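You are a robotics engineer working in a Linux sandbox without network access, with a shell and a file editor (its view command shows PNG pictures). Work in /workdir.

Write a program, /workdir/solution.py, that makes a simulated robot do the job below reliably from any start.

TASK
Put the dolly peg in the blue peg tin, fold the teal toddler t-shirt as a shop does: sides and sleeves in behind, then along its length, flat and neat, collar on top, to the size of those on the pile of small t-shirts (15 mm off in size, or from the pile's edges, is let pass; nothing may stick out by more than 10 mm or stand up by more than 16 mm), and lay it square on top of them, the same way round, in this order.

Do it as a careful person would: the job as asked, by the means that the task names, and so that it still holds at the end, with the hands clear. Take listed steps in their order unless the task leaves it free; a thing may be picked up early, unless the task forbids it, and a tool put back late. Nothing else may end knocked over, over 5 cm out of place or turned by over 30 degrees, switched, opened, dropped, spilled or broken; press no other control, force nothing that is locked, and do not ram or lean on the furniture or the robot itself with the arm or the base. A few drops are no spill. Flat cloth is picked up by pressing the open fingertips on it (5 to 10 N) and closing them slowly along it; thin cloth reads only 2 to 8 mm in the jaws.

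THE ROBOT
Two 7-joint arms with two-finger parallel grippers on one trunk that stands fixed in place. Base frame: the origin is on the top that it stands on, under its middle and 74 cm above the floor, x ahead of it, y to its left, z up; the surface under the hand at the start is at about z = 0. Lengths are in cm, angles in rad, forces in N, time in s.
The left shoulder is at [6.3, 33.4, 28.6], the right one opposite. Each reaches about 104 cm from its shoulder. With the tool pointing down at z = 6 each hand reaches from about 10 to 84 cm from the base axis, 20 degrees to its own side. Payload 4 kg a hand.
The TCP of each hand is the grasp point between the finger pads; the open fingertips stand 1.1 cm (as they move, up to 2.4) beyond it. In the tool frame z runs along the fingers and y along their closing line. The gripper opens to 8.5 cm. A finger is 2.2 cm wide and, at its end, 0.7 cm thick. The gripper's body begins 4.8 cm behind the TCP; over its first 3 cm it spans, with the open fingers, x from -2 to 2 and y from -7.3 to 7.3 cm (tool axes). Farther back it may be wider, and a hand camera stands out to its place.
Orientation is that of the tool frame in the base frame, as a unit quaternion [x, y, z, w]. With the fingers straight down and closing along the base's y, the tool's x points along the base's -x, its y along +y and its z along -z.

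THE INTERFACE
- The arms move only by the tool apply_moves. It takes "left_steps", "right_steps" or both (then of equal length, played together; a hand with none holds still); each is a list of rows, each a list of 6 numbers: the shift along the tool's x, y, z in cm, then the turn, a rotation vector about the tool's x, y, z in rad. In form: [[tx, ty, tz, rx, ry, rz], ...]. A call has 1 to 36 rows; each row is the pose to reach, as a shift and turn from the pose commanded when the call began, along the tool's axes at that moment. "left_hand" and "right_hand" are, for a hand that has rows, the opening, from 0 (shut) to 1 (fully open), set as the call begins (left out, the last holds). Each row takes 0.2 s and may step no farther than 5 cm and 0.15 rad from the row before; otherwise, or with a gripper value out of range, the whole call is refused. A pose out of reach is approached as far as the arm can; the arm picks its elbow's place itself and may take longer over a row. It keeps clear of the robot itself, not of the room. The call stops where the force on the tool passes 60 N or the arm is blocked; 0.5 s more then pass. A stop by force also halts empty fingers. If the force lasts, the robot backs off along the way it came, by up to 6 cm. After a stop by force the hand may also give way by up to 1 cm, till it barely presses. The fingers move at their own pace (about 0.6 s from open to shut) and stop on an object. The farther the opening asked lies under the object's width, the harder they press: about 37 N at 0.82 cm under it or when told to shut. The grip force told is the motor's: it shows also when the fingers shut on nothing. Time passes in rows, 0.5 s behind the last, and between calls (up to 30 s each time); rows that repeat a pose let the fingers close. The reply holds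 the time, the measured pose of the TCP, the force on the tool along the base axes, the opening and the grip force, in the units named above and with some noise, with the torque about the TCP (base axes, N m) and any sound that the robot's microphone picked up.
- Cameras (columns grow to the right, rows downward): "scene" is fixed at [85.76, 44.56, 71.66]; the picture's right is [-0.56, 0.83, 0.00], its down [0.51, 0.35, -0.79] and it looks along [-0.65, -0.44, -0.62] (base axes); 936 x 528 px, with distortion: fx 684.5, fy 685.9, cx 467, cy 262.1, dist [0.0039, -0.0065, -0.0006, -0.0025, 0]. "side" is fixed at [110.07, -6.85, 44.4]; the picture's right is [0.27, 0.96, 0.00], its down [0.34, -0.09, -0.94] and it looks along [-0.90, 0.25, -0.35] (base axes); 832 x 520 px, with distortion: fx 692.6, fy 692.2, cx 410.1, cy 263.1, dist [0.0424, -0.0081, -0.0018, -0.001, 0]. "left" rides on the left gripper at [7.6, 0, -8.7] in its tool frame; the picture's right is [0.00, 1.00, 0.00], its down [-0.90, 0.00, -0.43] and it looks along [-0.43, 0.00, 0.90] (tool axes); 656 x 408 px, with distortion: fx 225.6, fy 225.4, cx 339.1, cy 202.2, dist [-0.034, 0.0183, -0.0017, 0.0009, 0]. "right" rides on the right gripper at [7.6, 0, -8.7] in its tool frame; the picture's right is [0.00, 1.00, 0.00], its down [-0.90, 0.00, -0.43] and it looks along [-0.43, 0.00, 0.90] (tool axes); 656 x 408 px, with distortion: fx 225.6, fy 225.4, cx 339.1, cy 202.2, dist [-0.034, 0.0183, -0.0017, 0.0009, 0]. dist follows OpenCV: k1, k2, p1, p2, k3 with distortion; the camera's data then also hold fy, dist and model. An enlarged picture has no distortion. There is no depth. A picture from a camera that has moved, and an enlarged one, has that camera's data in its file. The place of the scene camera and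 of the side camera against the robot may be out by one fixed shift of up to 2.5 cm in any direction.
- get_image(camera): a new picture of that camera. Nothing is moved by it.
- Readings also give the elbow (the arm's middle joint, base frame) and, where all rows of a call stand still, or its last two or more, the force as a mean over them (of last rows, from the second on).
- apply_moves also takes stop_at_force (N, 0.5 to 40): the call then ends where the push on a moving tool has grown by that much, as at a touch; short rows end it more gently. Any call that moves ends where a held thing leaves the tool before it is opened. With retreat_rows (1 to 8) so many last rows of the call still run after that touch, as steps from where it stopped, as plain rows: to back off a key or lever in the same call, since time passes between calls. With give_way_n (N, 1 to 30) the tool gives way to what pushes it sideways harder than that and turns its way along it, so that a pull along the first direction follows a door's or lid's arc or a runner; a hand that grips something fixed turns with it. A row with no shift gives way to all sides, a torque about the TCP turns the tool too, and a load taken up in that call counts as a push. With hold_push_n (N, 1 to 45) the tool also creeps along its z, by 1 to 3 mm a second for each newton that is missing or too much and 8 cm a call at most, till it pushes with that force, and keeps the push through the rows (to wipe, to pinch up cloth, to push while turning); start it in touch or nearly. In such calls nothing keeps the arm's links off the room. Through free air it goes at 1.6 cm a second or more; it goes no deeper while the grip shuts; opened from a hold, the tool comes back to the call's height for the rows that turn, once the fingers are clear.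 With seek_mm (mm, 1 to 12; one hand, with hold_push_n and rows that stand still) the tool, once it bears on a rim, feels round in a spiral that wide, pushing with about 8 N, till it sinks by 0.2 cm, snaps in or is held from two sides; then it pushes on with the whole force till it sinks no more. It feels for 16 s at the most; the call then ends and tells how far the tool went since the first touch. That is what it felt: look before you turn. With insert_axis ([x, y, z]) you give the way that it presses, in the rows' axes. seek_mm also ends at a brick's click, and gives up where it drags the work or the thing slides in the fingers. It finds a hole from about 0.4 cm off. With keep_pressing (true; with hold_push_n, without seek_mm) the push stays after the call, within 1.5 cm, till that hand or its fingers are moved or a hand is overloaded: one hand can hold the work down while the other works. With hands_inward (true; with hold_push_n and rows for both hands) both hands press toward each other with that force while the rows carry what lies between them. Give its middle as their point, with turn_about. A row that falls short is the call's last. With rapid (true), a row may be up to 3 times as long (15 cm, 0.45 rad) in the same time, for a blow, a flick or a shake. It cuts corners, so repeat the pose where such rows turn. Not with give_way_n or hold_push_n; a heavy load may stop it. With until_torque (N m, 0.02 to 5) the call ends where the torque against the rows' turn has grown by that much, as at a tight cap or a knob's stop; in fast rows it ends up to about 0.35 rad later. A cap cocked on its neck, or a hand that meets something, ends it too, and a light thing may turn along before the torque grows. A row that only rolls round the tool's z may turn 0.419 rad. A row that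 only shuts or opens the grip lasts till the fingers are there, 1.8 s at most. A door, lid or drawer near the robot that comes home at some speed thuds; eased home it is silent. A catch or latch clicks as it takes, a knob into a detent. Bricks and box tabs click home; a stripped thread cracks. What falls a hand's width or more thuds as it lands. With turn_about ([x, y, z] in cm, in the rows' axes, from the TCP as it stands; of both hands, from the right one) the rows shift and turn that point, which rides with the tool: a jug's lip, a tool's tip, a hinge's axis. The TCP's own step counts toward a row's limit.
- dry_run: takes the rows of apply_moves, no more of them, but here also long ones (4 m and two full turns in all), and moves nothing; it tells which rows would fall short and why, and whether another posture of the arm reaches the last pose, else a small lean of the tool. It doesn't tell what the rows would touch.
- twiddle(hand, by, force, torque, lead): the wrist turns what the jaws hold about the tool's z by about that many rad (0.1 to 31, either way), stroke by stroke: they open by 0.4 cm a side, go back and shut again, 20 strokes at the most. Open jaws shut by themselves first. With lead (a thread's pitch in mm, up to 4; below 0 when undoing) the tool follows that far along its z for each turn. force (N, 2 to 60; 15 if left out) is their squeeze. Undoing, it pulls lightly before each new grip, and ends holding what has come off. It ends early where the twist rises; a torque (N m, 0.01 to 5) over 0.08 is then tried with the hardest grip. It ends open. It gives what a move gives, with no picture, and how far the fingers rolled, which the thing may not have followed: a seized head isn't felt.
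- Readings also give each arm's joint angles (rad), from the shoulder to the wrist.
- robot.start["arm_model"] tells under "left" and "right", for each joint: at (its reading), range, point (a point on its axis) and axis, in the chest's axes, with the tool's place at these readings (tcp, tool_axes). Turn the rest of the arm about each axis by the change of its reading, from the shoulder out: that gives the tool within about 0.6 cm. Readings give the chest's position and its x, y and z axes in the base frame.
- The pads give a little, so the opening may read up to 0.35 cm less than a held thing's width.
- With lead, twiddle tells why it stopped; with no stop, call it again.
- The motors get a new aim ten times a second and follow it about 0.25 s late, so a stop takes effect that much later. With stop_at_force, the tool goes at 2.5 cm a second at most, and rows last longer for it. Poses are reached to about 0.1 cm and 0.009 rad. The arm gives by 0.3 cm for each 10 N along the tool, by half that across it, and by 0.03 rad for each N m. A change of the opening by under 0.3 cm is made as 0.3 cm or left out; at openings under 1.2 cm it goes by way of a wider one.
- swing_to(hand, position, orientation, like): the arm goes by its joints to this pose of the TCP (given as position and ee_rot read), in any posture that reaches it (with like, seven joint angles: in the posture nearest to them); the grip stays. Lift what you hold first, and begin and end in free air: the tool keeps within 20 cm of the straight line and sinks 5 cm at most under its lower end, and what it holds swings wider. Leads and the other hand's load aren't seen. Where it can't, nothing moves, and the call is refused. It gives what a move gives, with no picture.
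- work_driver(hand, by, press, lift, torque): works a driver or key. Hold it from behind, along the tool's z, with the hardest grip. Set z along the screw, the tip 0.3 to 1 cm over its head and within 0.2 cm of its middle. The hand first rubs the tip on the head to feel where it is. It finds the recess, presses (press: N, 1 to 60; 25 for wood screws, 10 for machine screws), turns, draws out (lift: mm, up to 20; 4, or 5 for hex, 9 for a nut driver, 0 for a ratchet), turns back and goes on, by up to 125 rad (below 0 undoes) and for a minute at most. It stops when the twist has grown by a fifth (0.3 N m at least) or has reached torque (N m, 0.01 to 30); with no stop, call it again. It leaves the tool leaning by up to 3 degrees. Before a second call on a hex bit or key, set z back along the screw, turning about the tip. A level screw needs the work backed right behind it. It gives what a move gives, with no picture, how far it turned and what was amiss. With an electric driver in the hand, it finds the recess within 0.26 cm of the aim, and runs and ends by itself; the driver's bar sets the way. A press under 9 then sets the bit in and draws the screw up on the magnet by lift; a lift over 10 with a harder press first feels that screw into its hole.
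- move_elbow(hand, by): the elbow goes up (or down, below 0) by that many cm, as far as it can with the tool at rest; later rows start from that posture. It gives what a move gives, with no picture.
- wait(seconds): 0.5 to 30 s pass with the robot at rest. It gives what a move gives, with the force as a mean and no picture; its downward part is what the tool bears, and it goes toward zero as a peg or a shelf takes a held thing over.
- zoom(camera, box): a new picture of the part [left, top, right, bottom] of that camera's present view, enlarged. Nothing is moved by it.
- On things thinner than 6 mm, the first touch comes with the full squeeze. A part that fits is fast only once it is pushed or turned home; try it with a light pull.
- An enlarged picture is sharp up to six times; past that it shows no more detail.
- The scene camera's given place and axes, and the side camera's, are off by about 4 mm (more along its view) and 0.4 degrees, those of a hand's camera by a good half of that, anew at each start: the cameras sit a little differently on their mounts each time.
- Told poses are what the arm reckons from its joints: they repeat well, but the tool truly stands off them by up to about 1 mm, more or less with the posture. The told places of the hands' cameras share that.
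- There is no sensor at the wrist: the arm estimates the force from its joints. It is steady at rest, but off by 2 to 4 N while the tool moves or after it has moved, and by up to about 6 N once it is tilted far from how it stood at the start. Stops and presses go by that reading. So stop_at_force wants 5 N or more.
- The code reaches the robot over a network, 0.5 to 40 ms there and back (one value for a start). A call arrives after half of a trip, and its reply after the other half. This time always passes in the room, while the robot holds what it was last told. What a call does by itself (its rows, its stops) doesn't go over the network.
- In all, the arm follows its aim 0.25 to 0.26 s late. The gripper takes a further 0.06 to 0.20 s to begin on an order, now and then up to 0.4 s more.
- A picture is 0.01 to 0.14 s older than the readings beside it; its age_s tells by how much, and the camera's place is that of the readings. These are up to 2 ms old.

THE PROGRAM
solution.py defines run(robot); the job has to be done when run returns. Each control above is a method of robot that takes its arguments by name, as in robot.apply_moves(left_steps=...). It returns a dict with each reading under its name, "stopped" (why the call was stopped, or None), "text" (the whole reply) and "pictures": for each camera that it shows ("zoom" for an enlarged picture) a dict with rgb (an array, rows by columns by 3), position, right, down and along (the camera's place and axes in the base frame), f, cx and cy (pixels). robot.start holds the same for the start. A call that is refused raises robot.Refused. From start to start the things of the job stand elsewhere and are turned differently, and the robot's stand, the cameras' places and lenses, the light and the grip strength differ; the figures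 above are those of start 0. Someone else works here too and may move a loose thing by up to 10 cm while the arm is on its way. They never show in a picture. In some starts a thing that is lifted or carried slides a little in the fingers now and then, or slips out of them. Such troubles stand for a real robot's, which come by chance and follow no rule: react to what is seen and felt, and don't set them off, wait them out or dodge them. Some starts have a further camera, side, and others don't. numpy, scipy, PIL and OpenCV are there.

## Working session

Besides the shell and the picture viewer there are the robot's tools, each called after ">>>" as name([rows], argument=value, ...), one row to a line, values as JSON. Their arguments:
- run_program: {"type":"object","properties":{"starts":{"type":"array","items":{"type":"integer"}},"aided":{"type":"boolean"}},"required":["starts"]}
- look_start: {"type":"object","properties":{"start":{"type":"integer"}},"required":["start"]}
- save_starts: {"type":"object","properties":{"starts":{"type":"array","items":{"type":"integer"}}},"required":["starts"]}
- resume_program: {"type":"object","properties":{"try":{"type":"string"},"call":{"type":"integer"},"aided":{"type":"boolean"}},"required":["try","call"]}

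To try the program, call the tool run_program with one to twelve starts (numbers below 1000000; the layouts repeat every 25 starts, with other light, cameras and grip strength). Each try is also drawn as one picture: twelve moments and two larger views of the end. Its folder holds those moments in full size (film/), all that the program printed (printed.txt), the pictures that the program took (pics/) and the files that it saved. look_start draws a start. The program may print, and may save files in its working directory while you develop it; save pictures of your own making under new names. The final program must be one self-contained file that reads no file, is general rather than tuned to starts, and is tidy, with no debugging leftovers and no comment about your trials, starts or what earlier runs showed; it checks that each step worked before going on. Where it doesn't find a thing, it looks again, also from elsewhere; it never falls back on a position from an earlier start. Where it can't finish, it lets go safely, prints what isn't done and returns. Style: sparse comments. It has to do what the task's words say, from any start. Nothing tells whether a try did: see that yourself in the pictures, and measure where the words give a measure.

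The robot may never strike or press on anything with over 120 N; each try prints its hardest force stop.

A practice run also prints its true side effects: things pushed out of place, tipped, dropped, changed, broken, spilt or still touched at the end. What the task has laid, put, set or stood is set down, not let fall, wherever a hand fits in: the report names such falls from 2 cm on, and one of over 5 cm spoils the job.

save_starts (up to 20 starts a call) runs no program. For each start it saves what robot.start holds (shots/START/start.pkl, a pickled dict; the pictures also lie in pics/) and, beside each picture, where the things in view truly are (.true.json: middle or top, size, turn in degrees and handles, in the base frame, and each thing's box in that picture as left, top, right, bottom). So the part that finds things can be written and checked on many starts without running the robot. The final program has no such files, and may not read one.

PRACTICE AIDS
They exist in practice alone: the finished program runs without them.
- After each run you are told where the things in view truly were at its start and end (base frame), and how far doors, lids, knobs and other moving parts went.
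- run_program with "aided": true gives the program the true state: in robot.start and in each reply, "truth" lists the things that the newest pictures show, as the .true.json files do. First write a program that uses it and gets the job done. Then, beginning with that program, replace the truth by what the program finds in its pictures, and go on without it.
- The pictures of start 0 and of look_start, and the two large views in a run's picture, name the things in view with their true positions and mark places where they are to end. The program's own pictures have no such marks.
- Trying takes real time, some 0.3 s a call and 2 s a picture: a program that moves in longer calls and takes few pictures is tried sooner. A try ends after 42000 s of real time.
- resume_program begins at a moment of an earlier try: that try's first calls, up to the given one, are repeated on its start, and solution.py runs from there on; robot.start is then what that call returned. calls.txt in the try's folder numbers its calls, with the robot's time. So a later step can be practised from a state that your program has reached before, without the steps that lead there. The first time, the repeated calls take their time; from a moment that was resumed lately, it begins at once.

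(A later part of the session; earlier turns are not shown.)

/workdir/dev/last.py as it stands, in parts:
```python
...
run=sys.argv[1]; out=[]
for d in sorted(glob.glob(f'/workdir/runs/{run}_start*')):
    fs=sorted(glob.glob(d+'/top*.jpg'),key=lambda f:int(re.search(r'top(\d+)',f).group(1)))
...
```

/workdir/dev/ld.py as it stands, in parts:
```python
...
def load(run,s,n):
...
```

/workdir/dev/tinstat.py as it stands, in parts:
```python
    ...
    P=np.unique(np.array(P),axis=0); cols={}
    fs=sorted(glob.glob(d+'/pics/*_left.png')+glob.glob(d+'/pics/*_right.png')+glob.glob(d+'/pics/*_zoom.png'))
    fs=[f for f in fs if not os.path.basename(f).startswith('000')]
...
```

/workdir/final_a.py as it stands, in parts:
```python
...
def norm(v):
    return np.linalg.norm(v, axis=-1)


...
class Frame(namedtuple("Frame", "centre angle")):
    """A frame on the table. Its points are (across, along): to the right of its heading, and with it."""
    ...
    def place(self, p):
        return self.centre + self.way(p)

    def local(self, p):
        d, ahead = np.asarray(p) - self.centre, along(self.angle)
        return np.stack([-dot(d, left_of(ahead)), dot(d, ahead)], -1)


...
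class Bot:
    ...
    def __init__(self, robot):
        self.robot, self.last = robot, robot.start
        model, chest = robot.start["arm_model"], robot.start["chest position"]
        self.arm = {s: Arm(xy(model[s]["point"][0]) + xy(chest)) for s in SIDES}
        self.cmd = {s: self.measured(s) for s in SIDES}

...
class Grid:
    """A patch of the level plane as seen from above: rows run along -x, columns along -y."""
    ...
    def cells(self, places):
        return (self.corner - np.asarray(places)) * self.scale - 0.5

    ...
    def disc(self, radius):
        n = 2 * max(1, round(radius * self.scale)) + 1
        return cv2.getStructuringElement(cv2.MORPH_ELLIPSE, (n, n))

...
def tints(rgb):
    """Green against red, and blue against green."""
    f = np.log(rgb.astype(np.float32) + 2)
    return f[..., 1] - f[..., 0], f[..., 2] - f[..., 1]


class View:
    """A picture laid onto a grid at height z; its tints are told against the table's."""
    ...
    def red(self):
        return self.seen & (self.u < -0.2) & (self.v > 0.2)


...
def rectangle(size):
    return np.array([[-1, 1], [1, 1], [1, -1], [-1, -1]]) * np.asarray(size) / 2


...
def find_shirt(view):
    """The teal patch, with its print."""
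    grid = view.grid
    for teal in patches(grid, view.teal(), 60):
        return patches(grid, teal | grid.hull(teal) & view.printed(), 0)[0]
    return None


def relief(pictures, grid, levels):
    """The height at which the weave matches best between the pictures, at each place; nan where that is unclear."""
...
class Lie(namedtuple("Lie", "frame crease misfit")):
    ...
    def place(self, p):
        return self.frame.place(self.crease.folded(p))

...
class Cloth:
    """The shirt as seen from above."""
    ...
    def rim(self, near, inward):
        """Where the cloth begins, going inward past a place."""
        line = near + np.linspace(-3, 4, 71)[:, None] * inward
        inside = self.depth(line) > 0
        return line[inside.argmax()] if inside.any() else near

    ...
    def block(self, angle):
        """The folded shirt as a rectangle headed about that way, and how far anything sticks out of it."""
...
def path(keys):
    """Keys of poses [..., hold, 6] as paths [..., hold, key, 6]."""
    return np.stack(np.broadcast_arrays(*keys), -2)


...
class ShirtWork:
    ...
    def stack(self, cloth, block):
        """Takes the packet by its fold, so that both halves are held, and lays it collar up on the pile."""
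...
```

>>> run_program(starts=[650,652,655,656,658,662,663,665,669,671,673,674], aided=false)

```text
start 650: the program ran to its end; ended at 576 s after 308 calls; force stops 0; side effects: none; picture: runs/045_start650/film.png
truly, at the start (base frame, cm): dolly peg middle [49.2, -2.4, 0.8], turned -30.0 degrees; peg tin top [42.7, 11.6, 0.4], turned 165.0 degrees; teal toddler t-shirt middle [10.7, 15.0, 2.3], its own corners (two of the hem, then the upper outer ends) [[6.9, 6.7, 0.2], [15.8, 8.7, 1.5], [21.1, 14.0, 1.1], [0.6, 18.4, 0.1]], the middle of its top edge [20.0, 21.4, 1.5], 24% lying open; folded red t-shirt middle [27.5, -19.0, 3.0], turned -65.0 degrees; folded cream t-shirt middle [28.1, -19.6, 1.0], turned -68.0 degrees; blue peg tin middle [42.7, 11.6, 1.8], turned 165.0 degrees
truly, at the end (base frame, cm): dolly peg middle [43.8, 12.7, 1.2], turned -16.0 degrees; peg tin top [43.0, 12.2, 0.4], turned 164.0 degrees; teal toddler t-shirt middle [26.6, -19.3, 5.0], its own corners (two of the hem, then the upper outer ends) [[32.9, -9.7, 4.7], [38.1, -19.3, 5.2], [28.2, -17.6, 5.0], [30.0, -21.8, 5.0]], the middle of its top edge [34.6, -14.7, 5.0], 31% lying open; folded red t-shirt middle [27.5, -19.0, 3.0], turned -65.0 degrees
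The peg is in the tin. The t-shirt lies on the pile, 18.9 by 19.0 cm, within 1.1 cm of its edges.

start 652: the program ran to its end; ended at 840 s after 399 calls; force stops 0; side effects: none; picture: runs/045_start652/film.png
truly, at the start (base frame, cm): dolly peg middle [44.8, -16.9, 0.8], turned -115.0 degrees; peg tin top [59.0, -24.9, 0.4], turned -72.0 degrees; teal toddler t-shirt middle [37.8, -0.4, 2.3], its own corners (two of the hem, then the upper outer ends) [[28.7, -0.1, 0.2], [34.0, -7.5, 1.5], [41.0, -10.3, 1.1], [36.9, 10.3, 0.1]], the middle of its top edge [47.4, -6.3, 1.5], 24% lying open; blue peg tin middle [59.0, -24.9, 1.8], turned -72.0 degrees; folded red t-shirt middle [21.6, -17.6, 3.0], turned -91.0 degrees; folded cream t-shirt middle [22.2, -18.3, 1.0], turned -93.0 degrees; green tape gun middle [37.9, 44.2, 2.9], turned 5.0 degrees
truly, at the end (base frame, cm): dolly peg middle [59.2, -25.1, 1.2], turned -72.0 degrees; peg tin top [59.0, -24.9, 0.4], turned -72.0 degrees; teal toddler t-shirt middle [19.7, -17.9, 5.1], its own corners (two of the hem, then the upper outer ends) [[30.2, -10.6, 4.7], [28.2, -23.8, 4.3], [22.3, -14.7, 4.5], [22.1, -21.4, 5.2]], the middle of its top edge [29.6, -18.0, 4.2], 30% lying open; blue peg tin middle [59.0, -24.9, 1.8], turned -72.0 degrees
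truly, parts that move: brown carton right top flap turns from 90 (shut) to 0 (open) degrees: -0 at the start, -0 to -0 on the way, -0 at the end; brown carton back top flap turns from 90 (shut) to 0 (open) degrees: 0 at the start, 0 to 0 on the way, 0 at the end; brown carton right wall turns from 90 (shut) to 0 (open) degrees: 2 at the start, 2 to 2 on the way, 2 at the end; brown carton back wall turns from 90 (shut) to 0 (open) degrees: 178 at the start, 178 to 178 on the way, 178 at the end; brown carton right bottom flap turns from 90 (shut) to 0 (open) degrees: -0 at the start, -0 to -0 on the way, -0 at the end; brown carton back bottom flap turns from 90 (shut) to 0 (open) degrees: 0 at the start, 0 to 0 on the way, 0 at the end; brown carton left top flap turns from 90 (shut) to 0 (open) degrees: 0 at the start, 0 to 0 on the way, 0 at the end; brown carton front top flap turns from 90 (shut) to 0 (open) degrees: 0 at the start, 0 to 0 on the way, 0 at the end
The peg is in the tin. The t-shirt lies on the pile, 18.2 by 19.6 cm, within 1.0 cm of its edges.

start 655: the program ran to its end; ended at 722 s after 363 calls; force stops 0; side effects: none; picture: runs/045_start655/film.png
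truly, at the start (base frame, cm): dolly peg middle [35.5, -10.1, 0.8], turned -48.0 degrees; peg tin top [45.9, -4.5, 0.4], turned -40.0 degrees; teal toddler t-shirt middle [15.4, 9.6, 2.3], its own corners (two of the hem, then the upper outer ends) [[13.8, 0.8, 0.2], [22.0, 4.9, 1.5], [25.7, 11.3, 1.1], [4.7, 10.3, 0.1]], the middle of its top edge [22.7, 18.2, 1.5], 24% lying open; blue peg tin middle [45.9, -4.5, 1.8], turned -40.0 degrees; folded red t-shirt middle [16.7, -12.8, 3.0], turned -59.0 degrees; folded cream t-shirt middle [17.4, -13.2, 1.0], turned -62.0 degrees
truly, at the end (base frame, cm): dolly peg middle [46.2, -4.8, 1.2], turned -42.0 degrees; peg tin top [46.1, -4.7, 0.4], turned -42.0 degrees; teal toddler t-shirt middle [15.4, -13.5, 5.0], its own corners (two of the hem, then the upper outer ends) [[18.1, -1.1, 4.5], [25.7, -12.9, 4.6], [17.1, -9.0, 5.2], [17.7, -15.3, 5.3]], the middle of its top edge [25.0, -9.0, 4.2], 32% lying open
The peg is in the tin. The t-shirt lies on the pile, 19.0 by 20.3 cm, within 1.2 cm of its edges.

start 656: the program ran to its end; ended at 669 s after 356 calls; force stops 0; side effects: none; picture: runs/045_start656/film.png
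truly, at the start (base frame, cm): dolly peg middle [52.2, 8.7, 0.8], turned -14.0 degrees; peg tin top [44.7, 23.6, 0.4], turned -45.0 degrees; teal toddler t-shirt middle [16.1, 5.3, 2.3], its own corners (two of the hem, then the upper outer ends) [[20.9, -2.5, 0.2], [24.1, 6.1, 1.5], [22.5, 13.4, 1.1], [7.7, -1.4, 0.1]], the middle of its top edge [15.7, 16.5, 1.5], 24% lying open; folded red t-shirt middle [46.3, -13.5, 3.0], turned -15.0 degrees; blue peg tin middle [44.7, 23.6, 1.8], turned -45.0 degrees; folded cream t-shirt middle [47.2, -13.4, 1.0], turned -18.0 degrees
truly, at the end (base frame, cm): dolly peg middle [44.5, 23.4, 1.2], turned -46.0 degrees; peg tin top [44.6, 23.5, 0.4], turned -45.0 degrees; teal toddler t-shirt middle [46.0, -14.4, 5.1], its own corners (two of the hem, then the upper outer ends) [[41.3, -3.8, 4.3], [56.3, -7.6, 3.9], [45.1, -9.4, 5.2], [48.2, -13.3, 4.5]], the middle of its top edge [47.7, -4.6, 4.2], 29% lying open; blue peg tin middle [44.6, 23.5, 1.8], turned -45.0 degrees
The peg is in the tin. The t-shirt lies on the pile, 18.1 by 19.4 cm, within 0.7 cm of its edges.

start 658: the program ran to its end; ended at 800 s after 404 calls; force stops 0; side effects: none; picture: runs/045_start658/film.png
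truly, at the start (base frame, cm): dolly peg middle [54.8, 14.5, 0.8], turned 22.0 degrees; peg tin top [45.0, 27.4, 0.4], turned -18.0 degrees; teal toddler t-shirt middle [19.3, -4.7, 2.3], its own corners (two of the hem, then the upper outer ends) [[17.8, -13.6, 0.2], [25.9, -9.4, 1.5], [29.6, -2.9, 1.1], [8.6, -4.0, 0.1]], the middle of its top edge [26.5, 4.0, 1.5], 24% lying open; folded red t-shirt middle [49.2, -8.3, 3.0], turned 4.0 degrees; folded cream t-shirt middle [49.8, -7.6, 1.0], turned 1.0 degrees; blue peg tin middle [45.0, 27.4, 1.8], turned -18.0 degrees
truly, at the end (base frame, cm): dolly peg middle [44.9, 28.2, 1.2], turned -17.0 degrees; peg tin top [44.9, 27.9, 0.4], turned -17.0 degrees; teal toddler t-shirt middle [49.5, -9.5, 5.1], its own corners (two of the hem, then the upper outer ends) [[42.0, -3.0, 4.7], [57.8, -0.5, 4.3], [48.1, -3.7, 4.4], [51.5, -5.7, 6.0]], the middle of its top edge [47.8, 1.0, 4.2], 32% lying open; blue peg tin middle [44.9, 27.9, 1.8], turned -17.0 degrees
truly, parts that move: brown carton right top flap turns from 90 (shut) to 0 (open) degrees: -0 at the start, -0 to -0 on the way, -0 at the end; brown carton right wall turns from 90 (shut) to 0 (open) degrees: 2 at the start, 2 to 2 on the way, 2 at the end; brown carton back top flap turns from 90 (shut) to 0 (open) degrees: 0 at the start, 0 to 0 on the way, 0 at the end; brown carton back wall turns from 90 (shut) to 0 (open) degrees: 178 at the start, 178 to 178 on the way, 178 at the end; brown carton right bottom flap turns from 90 (shut) to 0 (open) degrees: -0 at the start, -0 to -0 on the way, -0 at the end
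The peg is in the tin. The t-shirt lies on the pile, 19.0 by 21.1 cm, within 0.8 cm of its edges.

start 662: the program ran to its end; ended at 571 s after 273 calls; force stops 0; side effects: none; picture: runs/045_start662/film.png
truly, at the start (base frame, cm): dolly peg middle [47.3, -39.7, 0.8], turned -67.0 degrees; peg tin top [59.9, -29.5, 0.4], turned -115.0 degrees; teal toddler t-shirt middle [38.8, -4.7, 2.3], its own corners (two of the hem, then the upper outer ends) [[30.9, -9.2, 0.2], [39.3, -12.7, 1.5], [46.7, -11.5, 1.1], [32.5, 4.0, 0.1]], the middle of its top edge [50.1, -4.8, 1.5], 24% lying open; folded red t-shirt middle [29.1, -31.1, 3.0], turned -59.0 degrees; folded cream t-shirt middle [29.8, -31.5, 1.0], turned -61.0 degrees; blue peg tin middle [59.9, -29.5, 1.8], turned -115.0 degrees
truly, at the end (base frame, cm): dolly peg middle [60.0, -29.4, 1.2], turned -115.0 degrees; peg tin top [59.9, -29.5, 0.4], turned -115.0 degrees; teal toddler t-shirt middle [28.3, -31.9, 5.1], its own corners (two of the hem, then the upper outer ends) [[32.2, -21.9, 4.8], [40.4, -31.4, 4.2], [27.9, -27.4, 4.9], [32.2, -33.5, 5.6]], the middle of its top edge [36.9, -27.7, 4.8], 29% lying open; brown carton back top flap middle [43.4, 56.5, 1.1], turned to 0.0 degrees (shut 90.0, open 0.0); brown carton right top flap middle [43.0, 53.0, 0.4], turned to -0.0 degrees (shut 90.0, open 0.0); brown carton back wall middle [34.5, 56.5, 1.1], turned to 178.0 degrees (shut 90.0, open 0.0); brown carton right wall middle [34.5, 53.0, 0.4], turned to 2.0 degrees (shut 90.0, open 0.0); green tape gun middle [37.9, 34.2, 2.9], turned 5.0 degrees; brown carton right bottom flap middle [26.0, 53.0, 0.4], turned to -0.0 degrees (shut 90.0, open 0.0); brown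 carton back bottom flap middle [25.6, 56.5, 1.1], turned to 0.0 degrees (shut 90.0, open 0.0); brown carton front top flap middle [43.4, 71.5, 0.2], turned to 0.0 degrees (shut 90.0, open 0.0); brown carton left top flap middle [43.0, 75.0, 0.8], turned to 0.0 degrees (shut 90.0, open 0.0); brown carton left wall middle [34.5, 75.0, 0.8], turned to 2.0 degrees (shut 90.0, open 0.0); brown carton left bottom flap middle [26.0, 75.0, 0.8], turned to 0.0 degrees (shut 90.0, open 0.0)
truly, parts that move: brown carton back top flap turns from 90 (shut) to 0 (open) degrees: 0 at the start, 0 to 0 on the way, 0 at the end; brown carton right top flap turns from 90 (shut) to 0 (open) degrees: -0 at the start, -0 to -0 on the way, -0 at the end; brown carton back wall turns from 90 (shut) to 0 (open) degrees: 178 at the start, 178 to 178 on the way, 178 at the end; brown carton right wall turns from 90 (shut) to 0 (open) degrees: 2 at the start, 2 to 2 on the way, 2 at the end; brown carton right bottom flap turns from 90 (shut) to 0 (open) degrees: -0 at the start, -0 to -0 on the way, -0 at the end; brown carton back bottom flap turns from 90 (shut) to 0 (open) degrees: 0 at the start, 0 to 0 on the way, 0 at the end; brown carton front top flap turns from 90 (shut) to 0 (open) degrees: 0 at the start, 0 to 0 on the way, 0 at the end; brown carton left top flap turns from 90 (shut) to 0 (open) degrees: 0 at the start, 0 to 0 on the way, 0 at the end
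The peg is in the tin. The t-shirt lies on the pile, 17.2 by 19.5 cm, within 0.6 cm of its edges.

start 663: the program ran to its end; ended at 781 s after 368 calls; force stops 0; side effects: none; picture: runs/045_start663/film.png
truly, at the start (base frame, cm): dolly peg middle [41.9, 39.6, 0.8], turned 73.0 degrees; peg tin top [20.2, 53.4, 0.4], turned 77.0 degrees; teal toddler t-shirt middle [25.1, 13.1, 2.3], its own corners (two of the hem, then the upper outer ends) [[33.9, 11.1, 0.2], [30.2, 19.4, 1.5], [23.9, 23.5, 1.1], [23.8, 2.5, 0.1]], the middle of its top edge [16.9, 20.8, 1.5], 24% lying open; folded red t-shirt middle [50.1, 20.2, 3.0], turned 13.0 degrees; folded cream t-shirt middle [50.8, 20.3, 1.0], turned 10.0 degrees; blue peg tin middle [20.2, 53.4, 1.8], turned 77.0 degrees
truly, at the end (base frame, cm): dolly peg middle [19.9, 53.5, 1.2], turned 77.0 degrees; peg tin top [20.2, 53.4, 0.4], turned 77.0 degrees; teal toddler t-shirt middle [50.3, 19.3, 5.1], its own corners (two of the hem, then the upper outer ends) [[40.1, 26.9, 4.2], [54.9, 28.3, 4.5], [47.7, 23.7, 5.8], [54.6, 21.4, 4.9]], the middle of its top edge [46.1, 28.0, 4.4], 29% lying open
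truly, parts that move: brown carton right bottom flap turns from 90 (shut) to 0 (open) degrees: -0 at the start, -0 to -0 on the way, -0 at the end; brown carton right wall turns from 90 (shut) to 0 (open) degrees: 2 at the start, 2 to 2 on the way, 2 at the end; brown carton back bottom flap turns from 90 (shut) to 0 (open) degrees: 0 at the start, 0 to 0 on the way, 0 at the end; brown carton back wall turns from 90 (shut) to 0 (open) degrees: 178 at the start, 178 to 178 on the way, 178 at the end; brown carton right top flap turns from 90 (shut) to 0 (open) degrees: -0 at the start, -0 to -0 on the way, -0 at the end; brown carton back top flap turns from 90 (shut) to 0 (open) degrees: 0 at the start, 0 to 0 on the way, 0 at the end
The peg is in the tin. The t-shirt lies on the pile, 18.3 by 19.4 cm, within 0.5 cm of its edges.

start 665: the program ran to its end; ended at 1302 s after 660 calls; force stops 0; side effects: none; picture: runs/045_start665/film.png
truly, at the start (base frame, cm): dolly peg middle [51.4, 11.8, 0.8], turned -138.0 degrees; peg tin top [52.6, 25.9, 0.4], turned -14.0 degrees; teal toddler t-shirt middle [15.0, 0.8, 2.3], its own corners (two of the hem, then the upper outer ends) [[20.5, -6.5, 0.2], [23.0, 2.3, 1.5], [20.8, 9.5, 1.1], [7.2, -6.5, 0.1]], the middle of its top edge [13.7, 12.0, 1.5], 24% lying open; folded red t-shirt middle [46.5, -17.4, 3.0], turned -1.0 degrees; blue peg tin middle [52.6, 25.9, 1.8], turned -14.0 degrees; folded cream t-shirt middle [47.2, -16.8, 1.0], turned -4.0 degrees
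truly, at the end (base frame, cm): dolly peg middle [53.3, 24.4, 1.2], turned 173.0 degrees; peg tin top [52.6, 25.4, 0.4], turned -16.0 degrees; teal toddler t-shirt middle [46.6, -19.9, 5.1], its own corners (two of the hem, then the upper outer ends) [[41.2, -11.5, 4.7], [50.5, -11.5, 4.9], [42.3, -20.5, 4.6], [49.1, -17.7, 5.6]], the middle of its top edge [48.9, -9.1, 4.4], 29% lying open; blue peg tin middle [52.6, 25.4, 1.8], turned -16.0 degrees
The peg is in the tin. The t-shirt lies on the pile, 17.8 by 21.0 cm, within 1.1 cm of its edges.

start 669: the program ran to its end; ended at 1133 s after 523 calls; force stops 0; side effects: none; picture: runs/045_start669/film.png
truly, at the start (base frame, cm): dolly peg middle [37.0, -7.7, 0.8], turned -21.0 degrees; peg tin top [58.1, 3.8, 0.4], turned -53.0 degrees; teal toddler t-shirt middle [18.0, 6.9, 2.3], its own corners (two of the hem, then the upper outer ends) [[12.1, 0.0, 0.2], [21.3, -0.5, 1.5], [27.8, 3.2, 1.1], [9.1, 13.0, 0.1]], the middle of its top edge [28.6, 10.7, 1.5], 24% lying open; blue peg tin middle [58.1, 3.8, 1.8], turned -53.0 degrees; folded red t-shirt middle [22.4, -19.3, 3.0], turned -80.0 degrees; folded cream t-shirt middle [22.5, -20.1, 1.0], turned -83.0 degrees
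truly, at the end (base frame, cm): dolly peg middle [58.9, 3.4, 1.2], turned -54.0 degrees; peg tin top [58.9, 3.6, 0.4], turned -54.0 degrees; teal toddler t-shirt middle [20.7, -19.5, 5.1], its own corners (two of the hem, then the upper outer ends) [[29.3, -12.7, 4.5], [30.6, -23.7, 4.5], [20.8, -15.2, 4.9], [23.0, -21.9, 5.5]], the middle of its top edge [30.9, -17.6, 4.2], 30% lying open
truly, parts that move: brown carton right wall turns from 90 (shut) to 0 (open) degrees: 2 at the start, 2 to 2 on the way, 2 at the end; brown carton right bottom flap turns from 90 (shut) to 0 (open) degrees: -0 at the start, -0 to -0 on the way, -0 at the end; brown carton right top flap turns from 90 (shut) to 0 (open) degrees: -0 at the start, -0 to -0 on the way, -0 at the end; brown carton back wall turns from 90 (shut) to 0 (open) degrees: 178 at the start, 178 to 178 on the way, 178 at the end; brown carton back bottom flap turns from 90 (shut) to 0 (open) degrees: 0 at the start, 0 to 0 on the way, 0 at the end; brown carton back top flap turns from 90 (shut) to 0 (open) degrees: 0 at the start, 0 to 0 on the way, 0 at the end
The peg is in the tin. The t-shirt lies on the pile, 18.1 by 20.1 cm, within 0.4 cm of its edges.

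start 671: the program ran to its end; ended at 1800 s after 930 calls; force stops 0; side effects: none; picture: runs/045_start671/film.png
truly, at the start (base frame, cm): dolly peg middle [40.4, -29.4, 0.8], turned -100.0 degrees; peg tin top [53.4, -24.9, 0.4], turned -126.0 degrees; teal toddler t-shirt middle [25.6, -4.5, 2.3], its own corners (two of the hem, then the upper outer ends) [[18.2, -9.8, 0.2], [27.0, -12.5, 1.5], [34.2, -10.5, 1.1], [18.4, 3.4, 0.1]], the middle of its top edge [36.8, -3.4, 1.5], 24% lying open; blue peg tin middle [53.4, -24.9, 1.8], turned -126.0 degrees; folded red t-shirt middle [24.7, -25.3, 3.0], turned -101.0 degrees; folded cream t-shirt middle [24.9, -26.1, 1.0], turned -104.0 degrees
truly, at the end (base frame, cm): dolly peg middle [53.7, -24.9, 1.2], turned -127.0 degrees; peg tin top [53.4, -24.9, 0.4], turned -126.0 degrees; teal toddler t-shirt middle [23.2, -25.2, 5.1], its own corners (two of the hem, then the upper outer ends) [[35.0, -21.3, 4.6], [26.7, -34.4, 4.2], [25.7, -22.3, 4.6], [25.0, -27.9, 5.2]], the middle of its top edge [32.7, -28.7, 4.2], 30% lying open; blue peg tin middle [53.4, -24.9, 1.8], turned -126.0 degrees; folded red t-shirt middle [24.6, -25.4, 3.0], turned -103.0 degrees; folded cream t-shirt middle [24.9, -26.1, 1.0], turned -104.0 degrees
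truly, parts that move: brown carton right top flap turns from 90 (shut) to 0 (open) degrees: -0 at the start, -0 to -0 on the way, -0 at the end; brown carton back top flap turns from 90 (shut) to 0 (open) degrees: 0 at the start, 0 to 0 on the way, 0 at the end; brown carton right wall turns from 90 (shut) to 0 (open) degrees: 2 at the start, 2 to 2 on the way, 2 at the end; brown carton back wall turns from 90 (shut) to 0 (open) degrees: 178 at the start, 178 to 178 on the way, 178 at the end; brown carton right bottom flap turns from 90 (shut) to 0 (open) degrees: -0 at the start, -0 to -0 on the way, -0 at the end; brown carton back bottom flap turns from 90 (shut) to 0 (open) degrees: 0 at the start, 0 to 0 on the way, 0 at the end; brown carton left top flap turns from 90 (shut) to 0 (open) degrees: 0 at the start, 0 to 0 on the way, 0 at the end; brown carton left wall turns from 90 (shut) to 0 (open) degrees: 2 at the start, 2 to 2 on the way, 2 at the end
The peg is in the tin. The t-shirt lies on the pile, 18.6 by 19.6 cm, within 1.0 cm of its edges.

start 673: the program ran to its end; ended at 464 s after 260 calls; force stops 0; side effects: none; picture: runs/045_start673/film.png
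truly, at the start (base frame, cm): dolly peg middle [54.6, 8.0, 0.8], turned -157.0 degrees; peg tin top [53.7, 21.1, 0.4], turned -35.0 degrees; teal toddler t-shirt middle [20.0, 6.4, 2.3], its own corners (two of the hem, then the upper outer ends) [[25.5, -0.9, 0.2], [28.0, 7.9, 1.5], [25.8, 15.1, 1.1], [12.2, -0.9, 0.1]], the middle of its top edge [18.7, 17.6, 1.5], 24% lying open; folded red t-shirt middle [49.5, -14.0, 3.0], turned 2.0 degrees; folded cream t-shirt middle [50.2, -13.3, 1.0], turned 0.0 degrees; blue peg tin middle [53.7, 21.1, 1.8], turned -35.0 degrees
truly, at the end (base frame, cm): dolly peg middle [53.0, 20.2, 1.2], turned 143.0 degrees; peg tin top [53.2, 20.6, 0.4], turned -37.0 degrees; teal toddler t-shirt middle [49.6, -15.1, 5.0], its own corners (two of the hem, then the upper outer ends) [[41.7, -4.6, 4.4], [55.0, -5.7, 4.6], [46.8, -12.6, 5.3], [53.5, -13.2, 4.9]], the middle of its top edge [48.7, -5.5, 4.7], 30% lying open; blue peg tin middle [53.2, 20.6, 1.8], turned -37.0 degrees
The peg is in the tin. The t-shirt lies on the pile, 18.4 by 19.2 cm, within 0.7 cm of its edges.

start 674: the program ran to its end; ended at 592 s after 283 calls; force stops 0; side effects: none; picture: runs/045_start674/film.png
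truly, at the start (base frame, cm): dolly peg middle [46.0, -41.2, 0.8], turned -105.0 degrees; peg tin top [57.6, -29.2, 0.4], turned -126.0 degrees; teal toddler t-shirt middle [38.6, -4.1, 2.3], its own corners (two of the hem, then the upper outer ends) [[29.5, -3.7, 0.2], [34.8, -11.2, 1.5], [41.8, -14.0, 1.1], [37.8, 6.7, 0.1]], the middle of its top edge [48.1, -10.0, 1.5], 24% lying open; folded red t-shirt middle [28.3, -29.4, 3.0], turned -61.0 degrees; blue peg tin middle [57.6, -29.2, 1.8], turned -126.0 degrees; folded cream t-shirt middle [29.0, -29.6, 1.0], turned -64.0 degrees
truly, at the end (base frame, cm): dolly peg middle [57.9, -29.3, 1.2], turned -126.0 degrees; peg tin top [57.6, -29.2, 0.4], turned -126.0 degrees; teal toddler t-shirt middle [27.7, -30.2, 5.1], its own corners (two of the hem, then the upper outer ends) [[32.9, -19.9, 4.6], [37.1, -33.2, 4.5], [27.0, -27.6, 4.9], [31.9, -31.5, 5.5]], the middle of its top edge [36.8, -25.5, 4.2], 30% lying open; brown carton back top flap middle [43.4, 56.5, 1.1], turned to 0.0 degrees (shut 90.0, open 0.0); brown carton right top flap middle [43.0, 53.0, 0.4], turned to -0.0 degrees (shut 90.0, open 0.0); brown carton back wall middle [34.5, 56.5, 1.1], turned to 178.0 degrees (shut 90.0, open 0.0); brown carton right wall middle [34.5, 53.0, 0.4], turned to 2.0 degrees (shut 90.0, open 0.0); green tape gun middle [37.9, 34.2, 2.9], turned 5.0 degrees; brown carton right bottom flap middle [26.0, 53.0, 0.4], turned to -0.0 degrees (shut 90.0, open 0.0); brown carton back bottom flap middle [25.6, 56.5, 1.1], turned to 0.0 degrees (shut 90.0, open 0.0); brown carton front top flap middle [43.4, 71.5, 0.2], turned to 0.0 degrees (shut 90.0, open 0.0); brown carton left top flap middle [43.0, 75.0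, 0.8], turned to 0.0 degrees (shut 90.0, open 0.0); brown carton left wall middle [34.5, 75.0, 0.8], turned to 2.0 degrees (shut 90.0, open 0.0); brown carton front bottom flap middle [25.6, 71.5, 0.2], turned to 0.0 degrees (shut 90.0, open 0.0); brown carton left bottom flap middle [26.0, 75.0, 0.8], turned to 0.0 degrees (shut 90.0, open 0.0)
truly, parts that move: brown carton back top flap turns from 90 (shut) to 0 (open) degrees: 0 at the start, 0 to 0 on the way, 0 at the end; brown carton right top flap turns from 90 (shut) to 0 (open) degrees: -0 at the start, -0 to -0 on the way, -0 at the end; brown carton back wall turns from 90 (shut) to 0 (open) degrees: 178 at the start, 178 to 178 on the way, 178 at the end; brown carton right wall turns from 90 (shut) to 0 (open) degrees: 2 at the start, 2 to 2 on the way, 2 at the end; brown carton right bottom flap turns from 90 (shut) to 0 (open) degrees: -0 at the start, -0 to -0 on the way, -0 at the end; brown carton back bottom flap turns from 90 (shut) to 0 (open) degrees: 0 at the start, 0 to 0 on the way, 0 at the end; brown carton front top flap turns from 90 (shut) to 0 (open) degrees: 0 at the start, 0 to 0 on the way, 0 at the end; brown carton left top flap turns from 90 (shut) to 0 (open) degrees: 0 at the start, 0 to 0 on the way, 0 at the end
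The peg is in the tin. The t-shirt lies on the pile, 18.2 by 20.2 cm, within 0.6 cm of its edges.
```

```bash
cd /workdir; cmp solution.py final_a.py && echo same; ls runs/045_start650 runs/045_start650/film; ls runs/045_start650/pics | tail -8; tail -6 runs/045_start650/calls.txt | cut -c1-160; cat runs/045_start650/printed.txt; python3 -c "
import cv2;print(cv2.imread('runs/045_start650/film.png').shape)"
```

```text
same
runs/045_start650:
calls.txt
film
film.png
pics
printed.txt
solution.py

runs/045_start650/film:
00_0s.png
01_30s.png
02_51s.png
03_74s.png
04_103s.png
05_138s.png
06_184s.png
07_242s.png
08_322s.png
09_378s.png
10_471s.png
11_576s.png
344_left.json
344_left.png
345_zoom.json
345_zoom.png
348_left.json
348_left.png
349_zoom.json
349_zoom.png
303 571.9 s get_image
304 571.9 s zoom
305 572.0 s dry_run
306 575.9 s apply_moves
307 575.9 s get_image
308 575.9 s zoom
The peg is in the tin. The t-shirt lies on the pile, 18.9 by 19.0 cm, within 1.1 cm of its edges.
(1000, 1280, 3)
```

View /workdir/runs/045_start650/film.png

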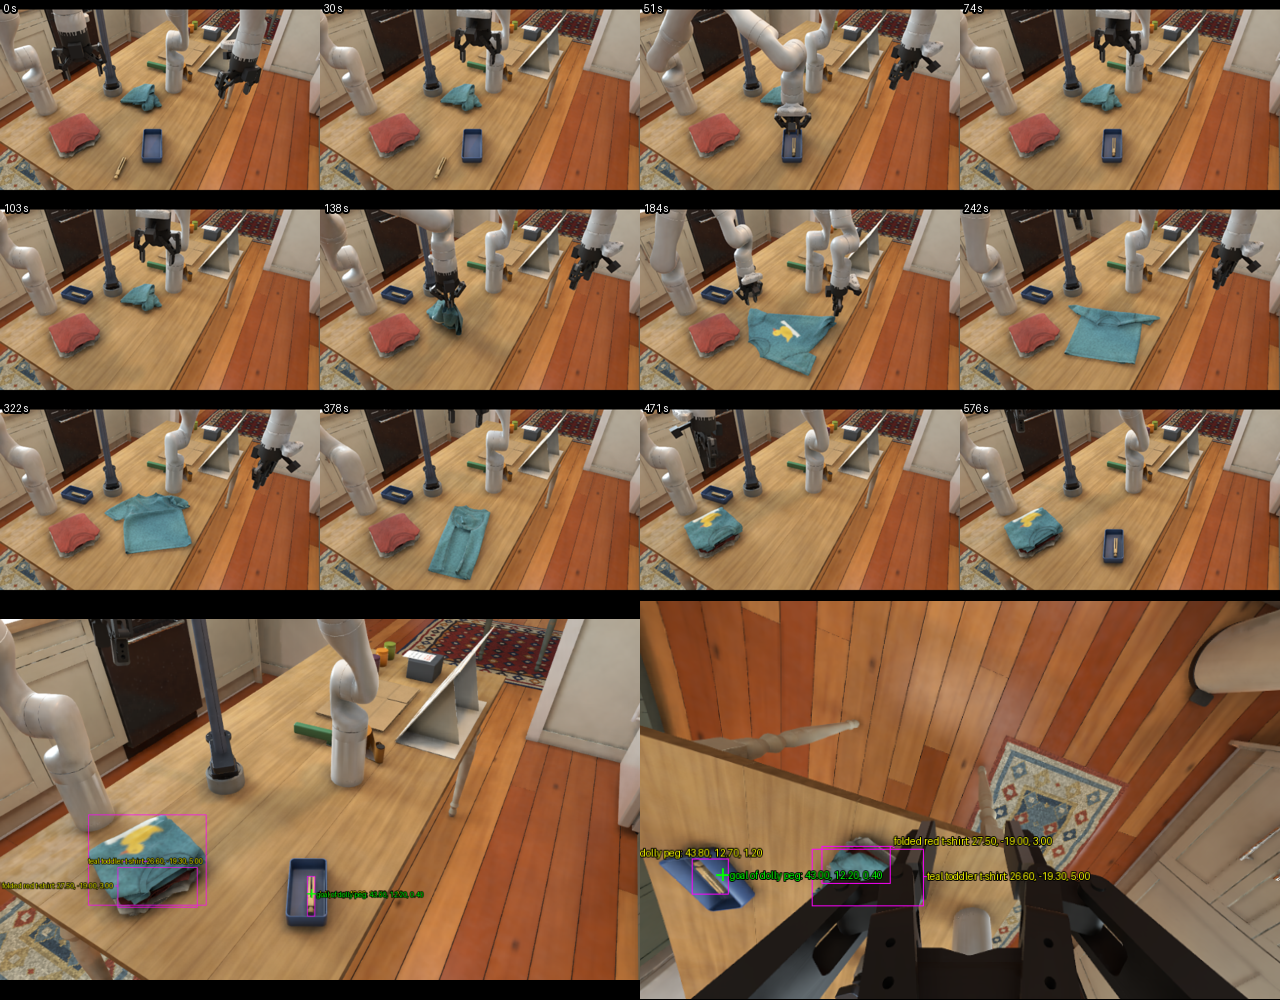

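```bash
cd /workdir; cat runs/045_start650/pics/349_zoom.json | cut -c1-600; cat > dev/judge.py <<'E'
import sys,glob,json,re,os
exec(open('/workdir/final_a.py').read())
RED={650:(27.5,-19.0,-65),652:(21.6,-17.6,-91),655:(16.7,-12.8,-59),656:(46.3,-13.5,-15),658:(49.2,-8.3,4),662:(29.1,-31.1,-59),663:(50.1,20.2,13),665:(46.5,-17.4,-1),669:(22.4,-19.3,-80),671:(24.6,-25.4,-103),673:(49.5,-14.0,2),674:(28.3,-29.4,-61)}
if os.path.exists('/workdir/dev/red.json'): RED.update({int(k):v for k,v in json.load(open('/workdir/dev/red.json')).items()})
def pic(f):
    j=json.load(open(f[:-4]+'.json')); j={k:(np.array(v) if isinstance(v,list) else v) for k,v in j.items()}
    j['rgb']=cv2.imread(f)[...,::-1].copy(); return j
class G2(Grid):
    def __init__(s,frame,half,scale): Grid.__init__(s,(0,0),half,scale); s.frame=frame
    def all_places(s):
        p=Grid.all_places(s); return s.frame.place(np.stack([-p[...,1],p[...,0]],-1))
run=sys.argv[1]; tops=[]; maps=[]
for d in sorted(glob.glob(f'/workdir/runs/{run}_start*')):
    n=int(d.split('start')[1]); x,y,a=RED[n]; F=Frame(np.array([x,y]),math.radians(a+90))
    zs=sorted(glob.glob(d+'/pics/*_zoom.png'),key=lambda f:int(os.path.basename(f).split('_')[0]))
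    P=[pic(f) for f in zs[-16:]]
    g=G2(F,14,12); flat=Grid((0,0),14,12)
    v=View(P[-1],g,5.3,(0,0,1)); rgb=v.rgb; rim=np.ones(g.shape,bool); rim[12:-12,12:-12]=False
    u_,v_=tints(rgb); wood=rim&v.seen&(v_<-0.1)
    col=(np.median(u_[wood]),np.median(v_[wood]),np.median(rgb[wood,1])); v=View(P[-1],g,5.3,col); v.grid=flat
    m=find_shirt(v); c=Cloth(v,m); b=c.block(0.0); e=Frame(np.zeros(2),0.).local(c.edge); half=np.array([18,19.9])/2
    over=[-e[:,0].min()-half[0],e[:,0].max()-half[0],-e[:,1].min()-half[1],e[:,1].max()-half[1]]
    cor=Frame(np.zeros(2),0.).local(b.frame.place(rectangle(b.size)))-rectangle(2*half)
    im=np.clip(rgb,0,255).astype(np.uint8)[...,::-1].copy()
    cv2.polylines(im,[np.round(flat.cells(Frame(np.zeros(2),0.).place(rectangle(2*half)))[:,::-1]).astype(np.int32)],True,(0,255,255),1)
    cv2.putText(im,str(n),(3,16),0,.6,(255,255,255),2); tops.append(im)
    h=None
    for i in range(len(P)-3,-1,-1):
        q=np.array([p['position'] for p in P[i:i+3]]); dd=norm(q[1:]-q[0])
        if np.all(np.abs(dd-8)<1):
            gg=G2(F,14,10); t=relief(P[i:i+3],gg,np.arange(-2,2,0.1)); h=relief(P[i:i+3],gg,4.3+np.arange(-1.5,7,0.1))-(np.nanmedian(t) if np.isfinite(t).any() else 0); break
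    s=''
    if h is not None:
        mm=cv2.resize((c.field>0.5).astype(np.uint8),h.shape[::-1])>0; o=ndimage.grey_opening(np.where(mm,np.nan_to_num(h),0),footprint=Grid((0,0),14,10).disc(0.4))
        s=f'top {o.max():.1f} median {np.median(o[o>0]):.1f} stands up {o.max()-np.median(o[o>0]):.1f}'
        hm=cv2.applyColorMap(np.clip((np.nan_to_num(h)-4.1)/4*255,0,255).astype(np.uint8),cv2.COLORMAP_JET); hm[~mm]=0; maps.append(cv2.resize(hm,im.shape[:2]))
    else: maps.append(im*0)
    print(n,'size',b.size.round(1),'turn %.1f'%math.degrees(b.frame.angle),'corners off max %.1f'%np.abs(cor).max(),'ragged %.1f'%b.ragged,'overhang L/R/foot/collar',np.round(over,1),s)
for name,ims in (('s',tops),('h',maps)):
    while len(ims)%4: ims.append(ims[0]*0)
    cv2.imwrite(f'/workdir/v/{name}.jpg',np.vstack([np.hstack(ims[i:i+4]) for i in range(0,len(ims),4)]),[1,92])
E
python3 dev/judge.py 045
```

```text
{"position": [27.59, -19.48, 57.67], "right": [-0.9255, -0.3786, -0.0028], "down": [-0.3648, 0.8897, 0.2745], "along": [-0.1014, 0.2551, -0.9616], "f": 742.0, "cx": 328.5, "cy": 435.2, "age_s": 0.03}
650 size [18.9 19.1] turn 1.8 corners off max 1.4 ragged 0.3 overhang L/R/foot/collar [ 0.4  1.1 -0.7  0.5] top 7.1 median 5.9 stands up 1.2
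652 size [18.3 19.7] turn -0.9 corners off max 1.1 ragged 0.2 overhang L/R/foot/collar [-0.   0.8  0.8 -1. ] top 6.9 median 6.0 stands up 0.9
655 size [19.1 20.3] turn 0.4 corners off max 1.0 ragged 0.8 overhang L/R/foot/collar [1.4 0.9 0.4 0.1] top 7.0 median 5.9 stands up 1.1
656 size [18.  19.4] turn 1.1 corners off max 0.7 ragged 1.0 overhang L/R/foot/collar [ 1.1  0.7 -0.3  0.2] top 6.8 median 6.1 stands up 0.7
658 size [19.1 21.2] turn -0.5 corners off max 1.1 ragged 0.4 overhang L/R/foot/collar [0.5 1.4 1.  0.6] top 6.8 median 6.1 stands up 0.7
662 size [17.2 19.6] turn 1.0 corners off max 0.7 ragged 0.7 overhang L/R/foot/collar [ 0.2  0.3  0.1 -0.1] top 6.5 median 5.7 stands up 0.8
663 size [18.5 19.7] turn -0.6 corners off max 0.5 ragged 0.5 overhang L/R/foot/collar [ 0.8  0.5 -0.2  0.1] top 6.6 median 6.0 stands up 0.6
665 size [17.8 21.1] turn -1.4 corners off max 1.5 ragged 0.3 overhang L/R/foot/collar [-0.1  0.3  1.4 -0.1] top 6.6 median 5.9 stands up 0.7
669 size [18.1 20.3] turn -1.4 corners off max 0.7 ragged 0.4 overhang L/R/foot/collar [ 0.5  0.3  0.5 -0.2] top 6.6 median 6.0 stands up 0.6
671 size [18.6 19.7] turn -2.8 corners off max 1.1 ragged 0.1 overhang L/R/foot/collar [ 0.3  0.9  0.2 -0.2] top 6.7 median 6.1 stands up 0.6
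673 size [18.5 19.3] turn 0.9 corners off max 0.8 ragged 0.6 overhang L/R/foot/collar [ 1.2  0.4 -0.2 -0.2] top 6.6 median 6.0 stands up 0.6
674 size [18.2 20.3] turn -0.8 corners off max 0.9 ragged 0.2 overhang L/R/foot/collar [-0.5  1.  -0.1  0.7] top 6.6 median 6.1 stands up 0.5
```

View /workdir/v/s.jpg

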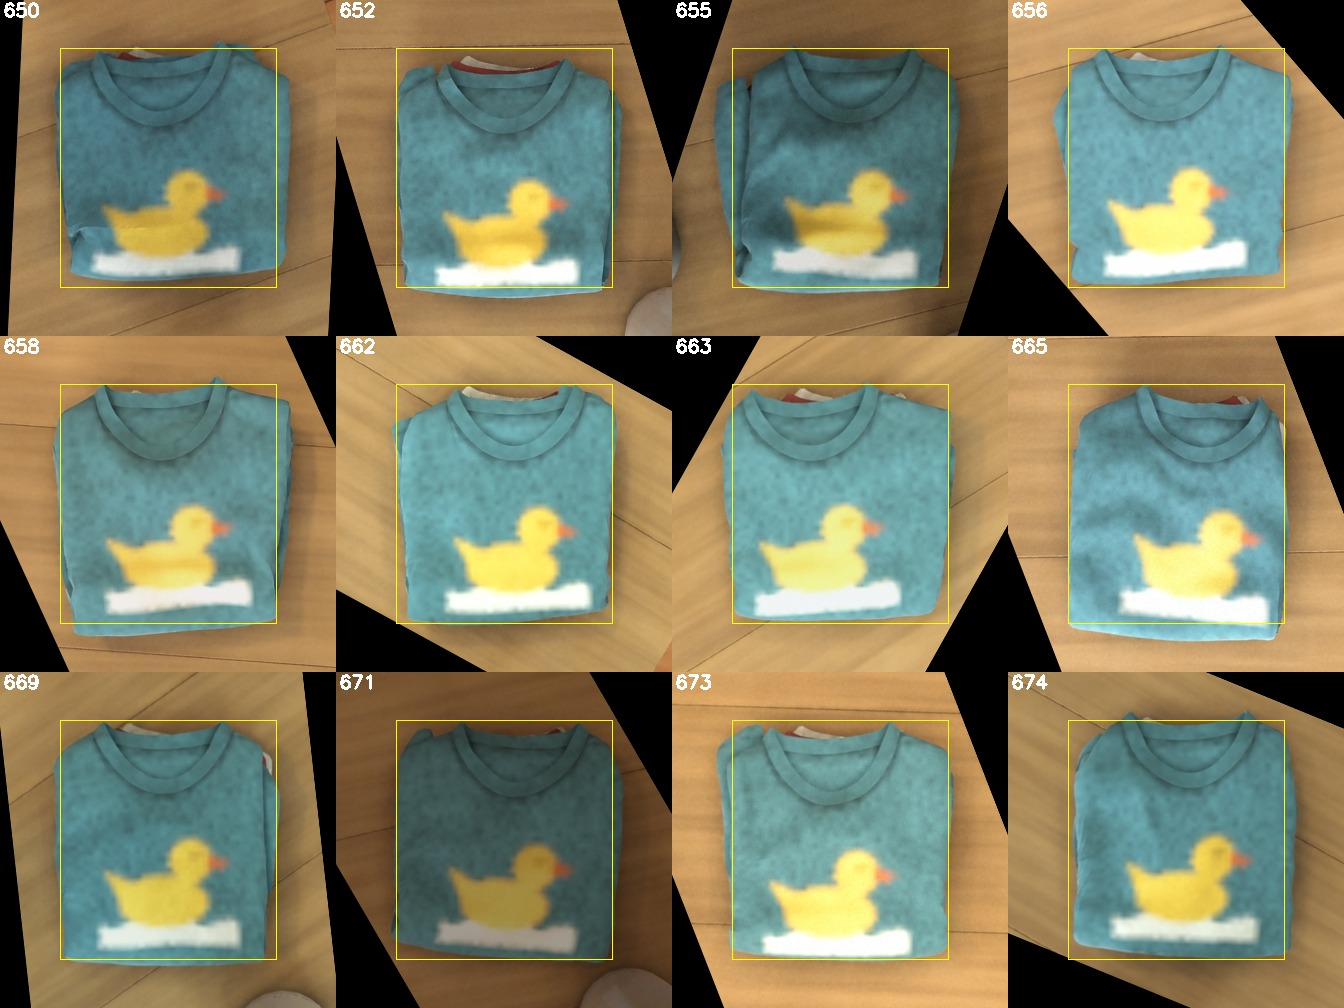

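```bash
cd /workdir; python3 - <<'E'
import pickle,glob
v=pickle.load(open('runs/044_start647/view12.pkl','rb'))
for t in v['truth']:
    if 'shirt' in t['name']: print(t)
E
python3 dev/fin.py 042,044 | grep press | cut -c1-230
```

```text
{'name': 'teal toddler t-shirt', 'centre': [23.9, -35.8, 5.1], 'corners': [[31.9, -26.6, 3.4], [16.6, -27.4, 5.3], [15.5, -44.1, 5.1], [33.1, -45.5, 4.4]], 'top_z': 7.3, 'own_corners': [[33.2, -29.2, 5.0], [31.7, -41.6, 4.5], [27.4, -31.8, 4.7], [25.4, -39.1, 5.5]], 'lies_open': 0.29, 'neck': [34.4, -36.9, 4.2]}
600 22 press me [17.4,19.2] r0.3 off [-0.1,-0.2] max 0.8 | blk [-0.1,-0.2] da -1 tee [-0.2,-1.2] [[-8.3,-9.5],[7.5,-9.5],[8.4,7.0],[-8.5,7.5]] top 6.9
600 23 press me [17.3,19.3] r0.4 off [-0.1,-0.2] max 0.8 | blk [-0.1,-0.2] da -2 tee [-0.2,-1.2] [[-8.3,-9.5],[7.5,-9.5],[8.4,7.0],[-8.5,7.5]] top 6.9
601 22 press me [18.5,19.4] r0.6 off [-0.1,-0.6] max 1.0
601 23 press me [18.4,19.4] r0.6 off [0.0,-0.6] max 1.0
603 15 press me [18.6,20.0] r1.1 off [0.0,-0.2] max 0.6
603 27 press me [18.2,20.5] r0.9 off [-0.2,0.2] max 0.5
603 28 press me [18.1,20.6] r1.0 off [-0.2,0.2] max 0.7
604 21 press me [17.1,20.5] r0.2 off [-0.2,-0.1] max 0.8
604 22 press me [17.1,20.4] r0.2 off [-0.2,-0.1] max 0.8
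605 15 press me [17.5,19.4] r0.2 off [-0.1,-0.6] max 1.4
607 12 press me [17.4,19.0] r0.9 off [0.1,-0.5] max 0.8
607 13 press me [17.3,19.0] r0.9 off [0.2,-0.4] max 0.8
609 32 press me [18.1,20.0] r0.5 off [0.2,-0.4] max 0.8
610 15 press me [18.1,20.9] r0.6 off [-0.3,-0.6] max 1.1
610 18 press me [18.1,20.9] r0.7 off [-0.3,-0.6] max 1.1
610 19 press me [18.2,20.9] r0.7 off [-0.3,-0.6] max 1.1
611 18 press me [18.7,20.9] r0.8 off [-0.2,-0.6] max 1.0
611 19 press me [18.7,20.9] r0.9 off [-0.2,-0.6] max 1.0
616 16 press me [17.9,19.8] r0.6 off [-0.1,-0.3] max 0.4
616 17 press me [17.9,19.7] r0.5 off [-0.1,-0.4] max 0.5
617 20 press me [18.7,20.1] r0.3 off [0.2,-0.2] max 0.8
617 21 press me [18.7,20.2] r0.3 off [0.2,-0.2] max 0.8
619 14 press me [17.6,20.1] r0.9 off [-0.2,-1.0] max 1.6
619 27 press me [17.9,19.1] r0.8 off [-0.3,-0.5] max 0.9
627 11 press me [18.6,20.4] r1.0 off [-0.0,0.4] max 0.7
639 16 press me [18.7,19.4] r0.6 off [0.3,0.2] max 0.9
639 17 press me [18.7,19.5] r0.6 off [0.3,0.2] max 0.9
643 13 press me [18.6,20.2] r0.8 off [-0.1,-0.3] max 0.8 | blk [0.0,-0.4] da 2 tee [0.2,-1.8] [[-8.4,-9.3],[9.2,-9.8],[9.3,7.1],[-10.2,7.3]] top 6.7 cream [0.8,0.4] -2
645 16 press me [17.8,21.0] r0.3 off [0.2,0.4] max 1.1
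645 17 press me [17.9,21.1] r0.2 off [0.2,0.4] max 1.1
646 12 press me [19.2,20.1] r0.8 off [0.0,0.3] max 0.9 | blk [0.0,0.5] da 1 tee [0.3,-1.2] [[-8.2,-9.4],[8.6,-9.4],[8.6,7.8],[-9.3,8.5]] top 6.7 cream [0.7,0.3] -3
647 12 press me [17.6,20.4] r0.7 off [-0.2,-0.3] max 0.8
```

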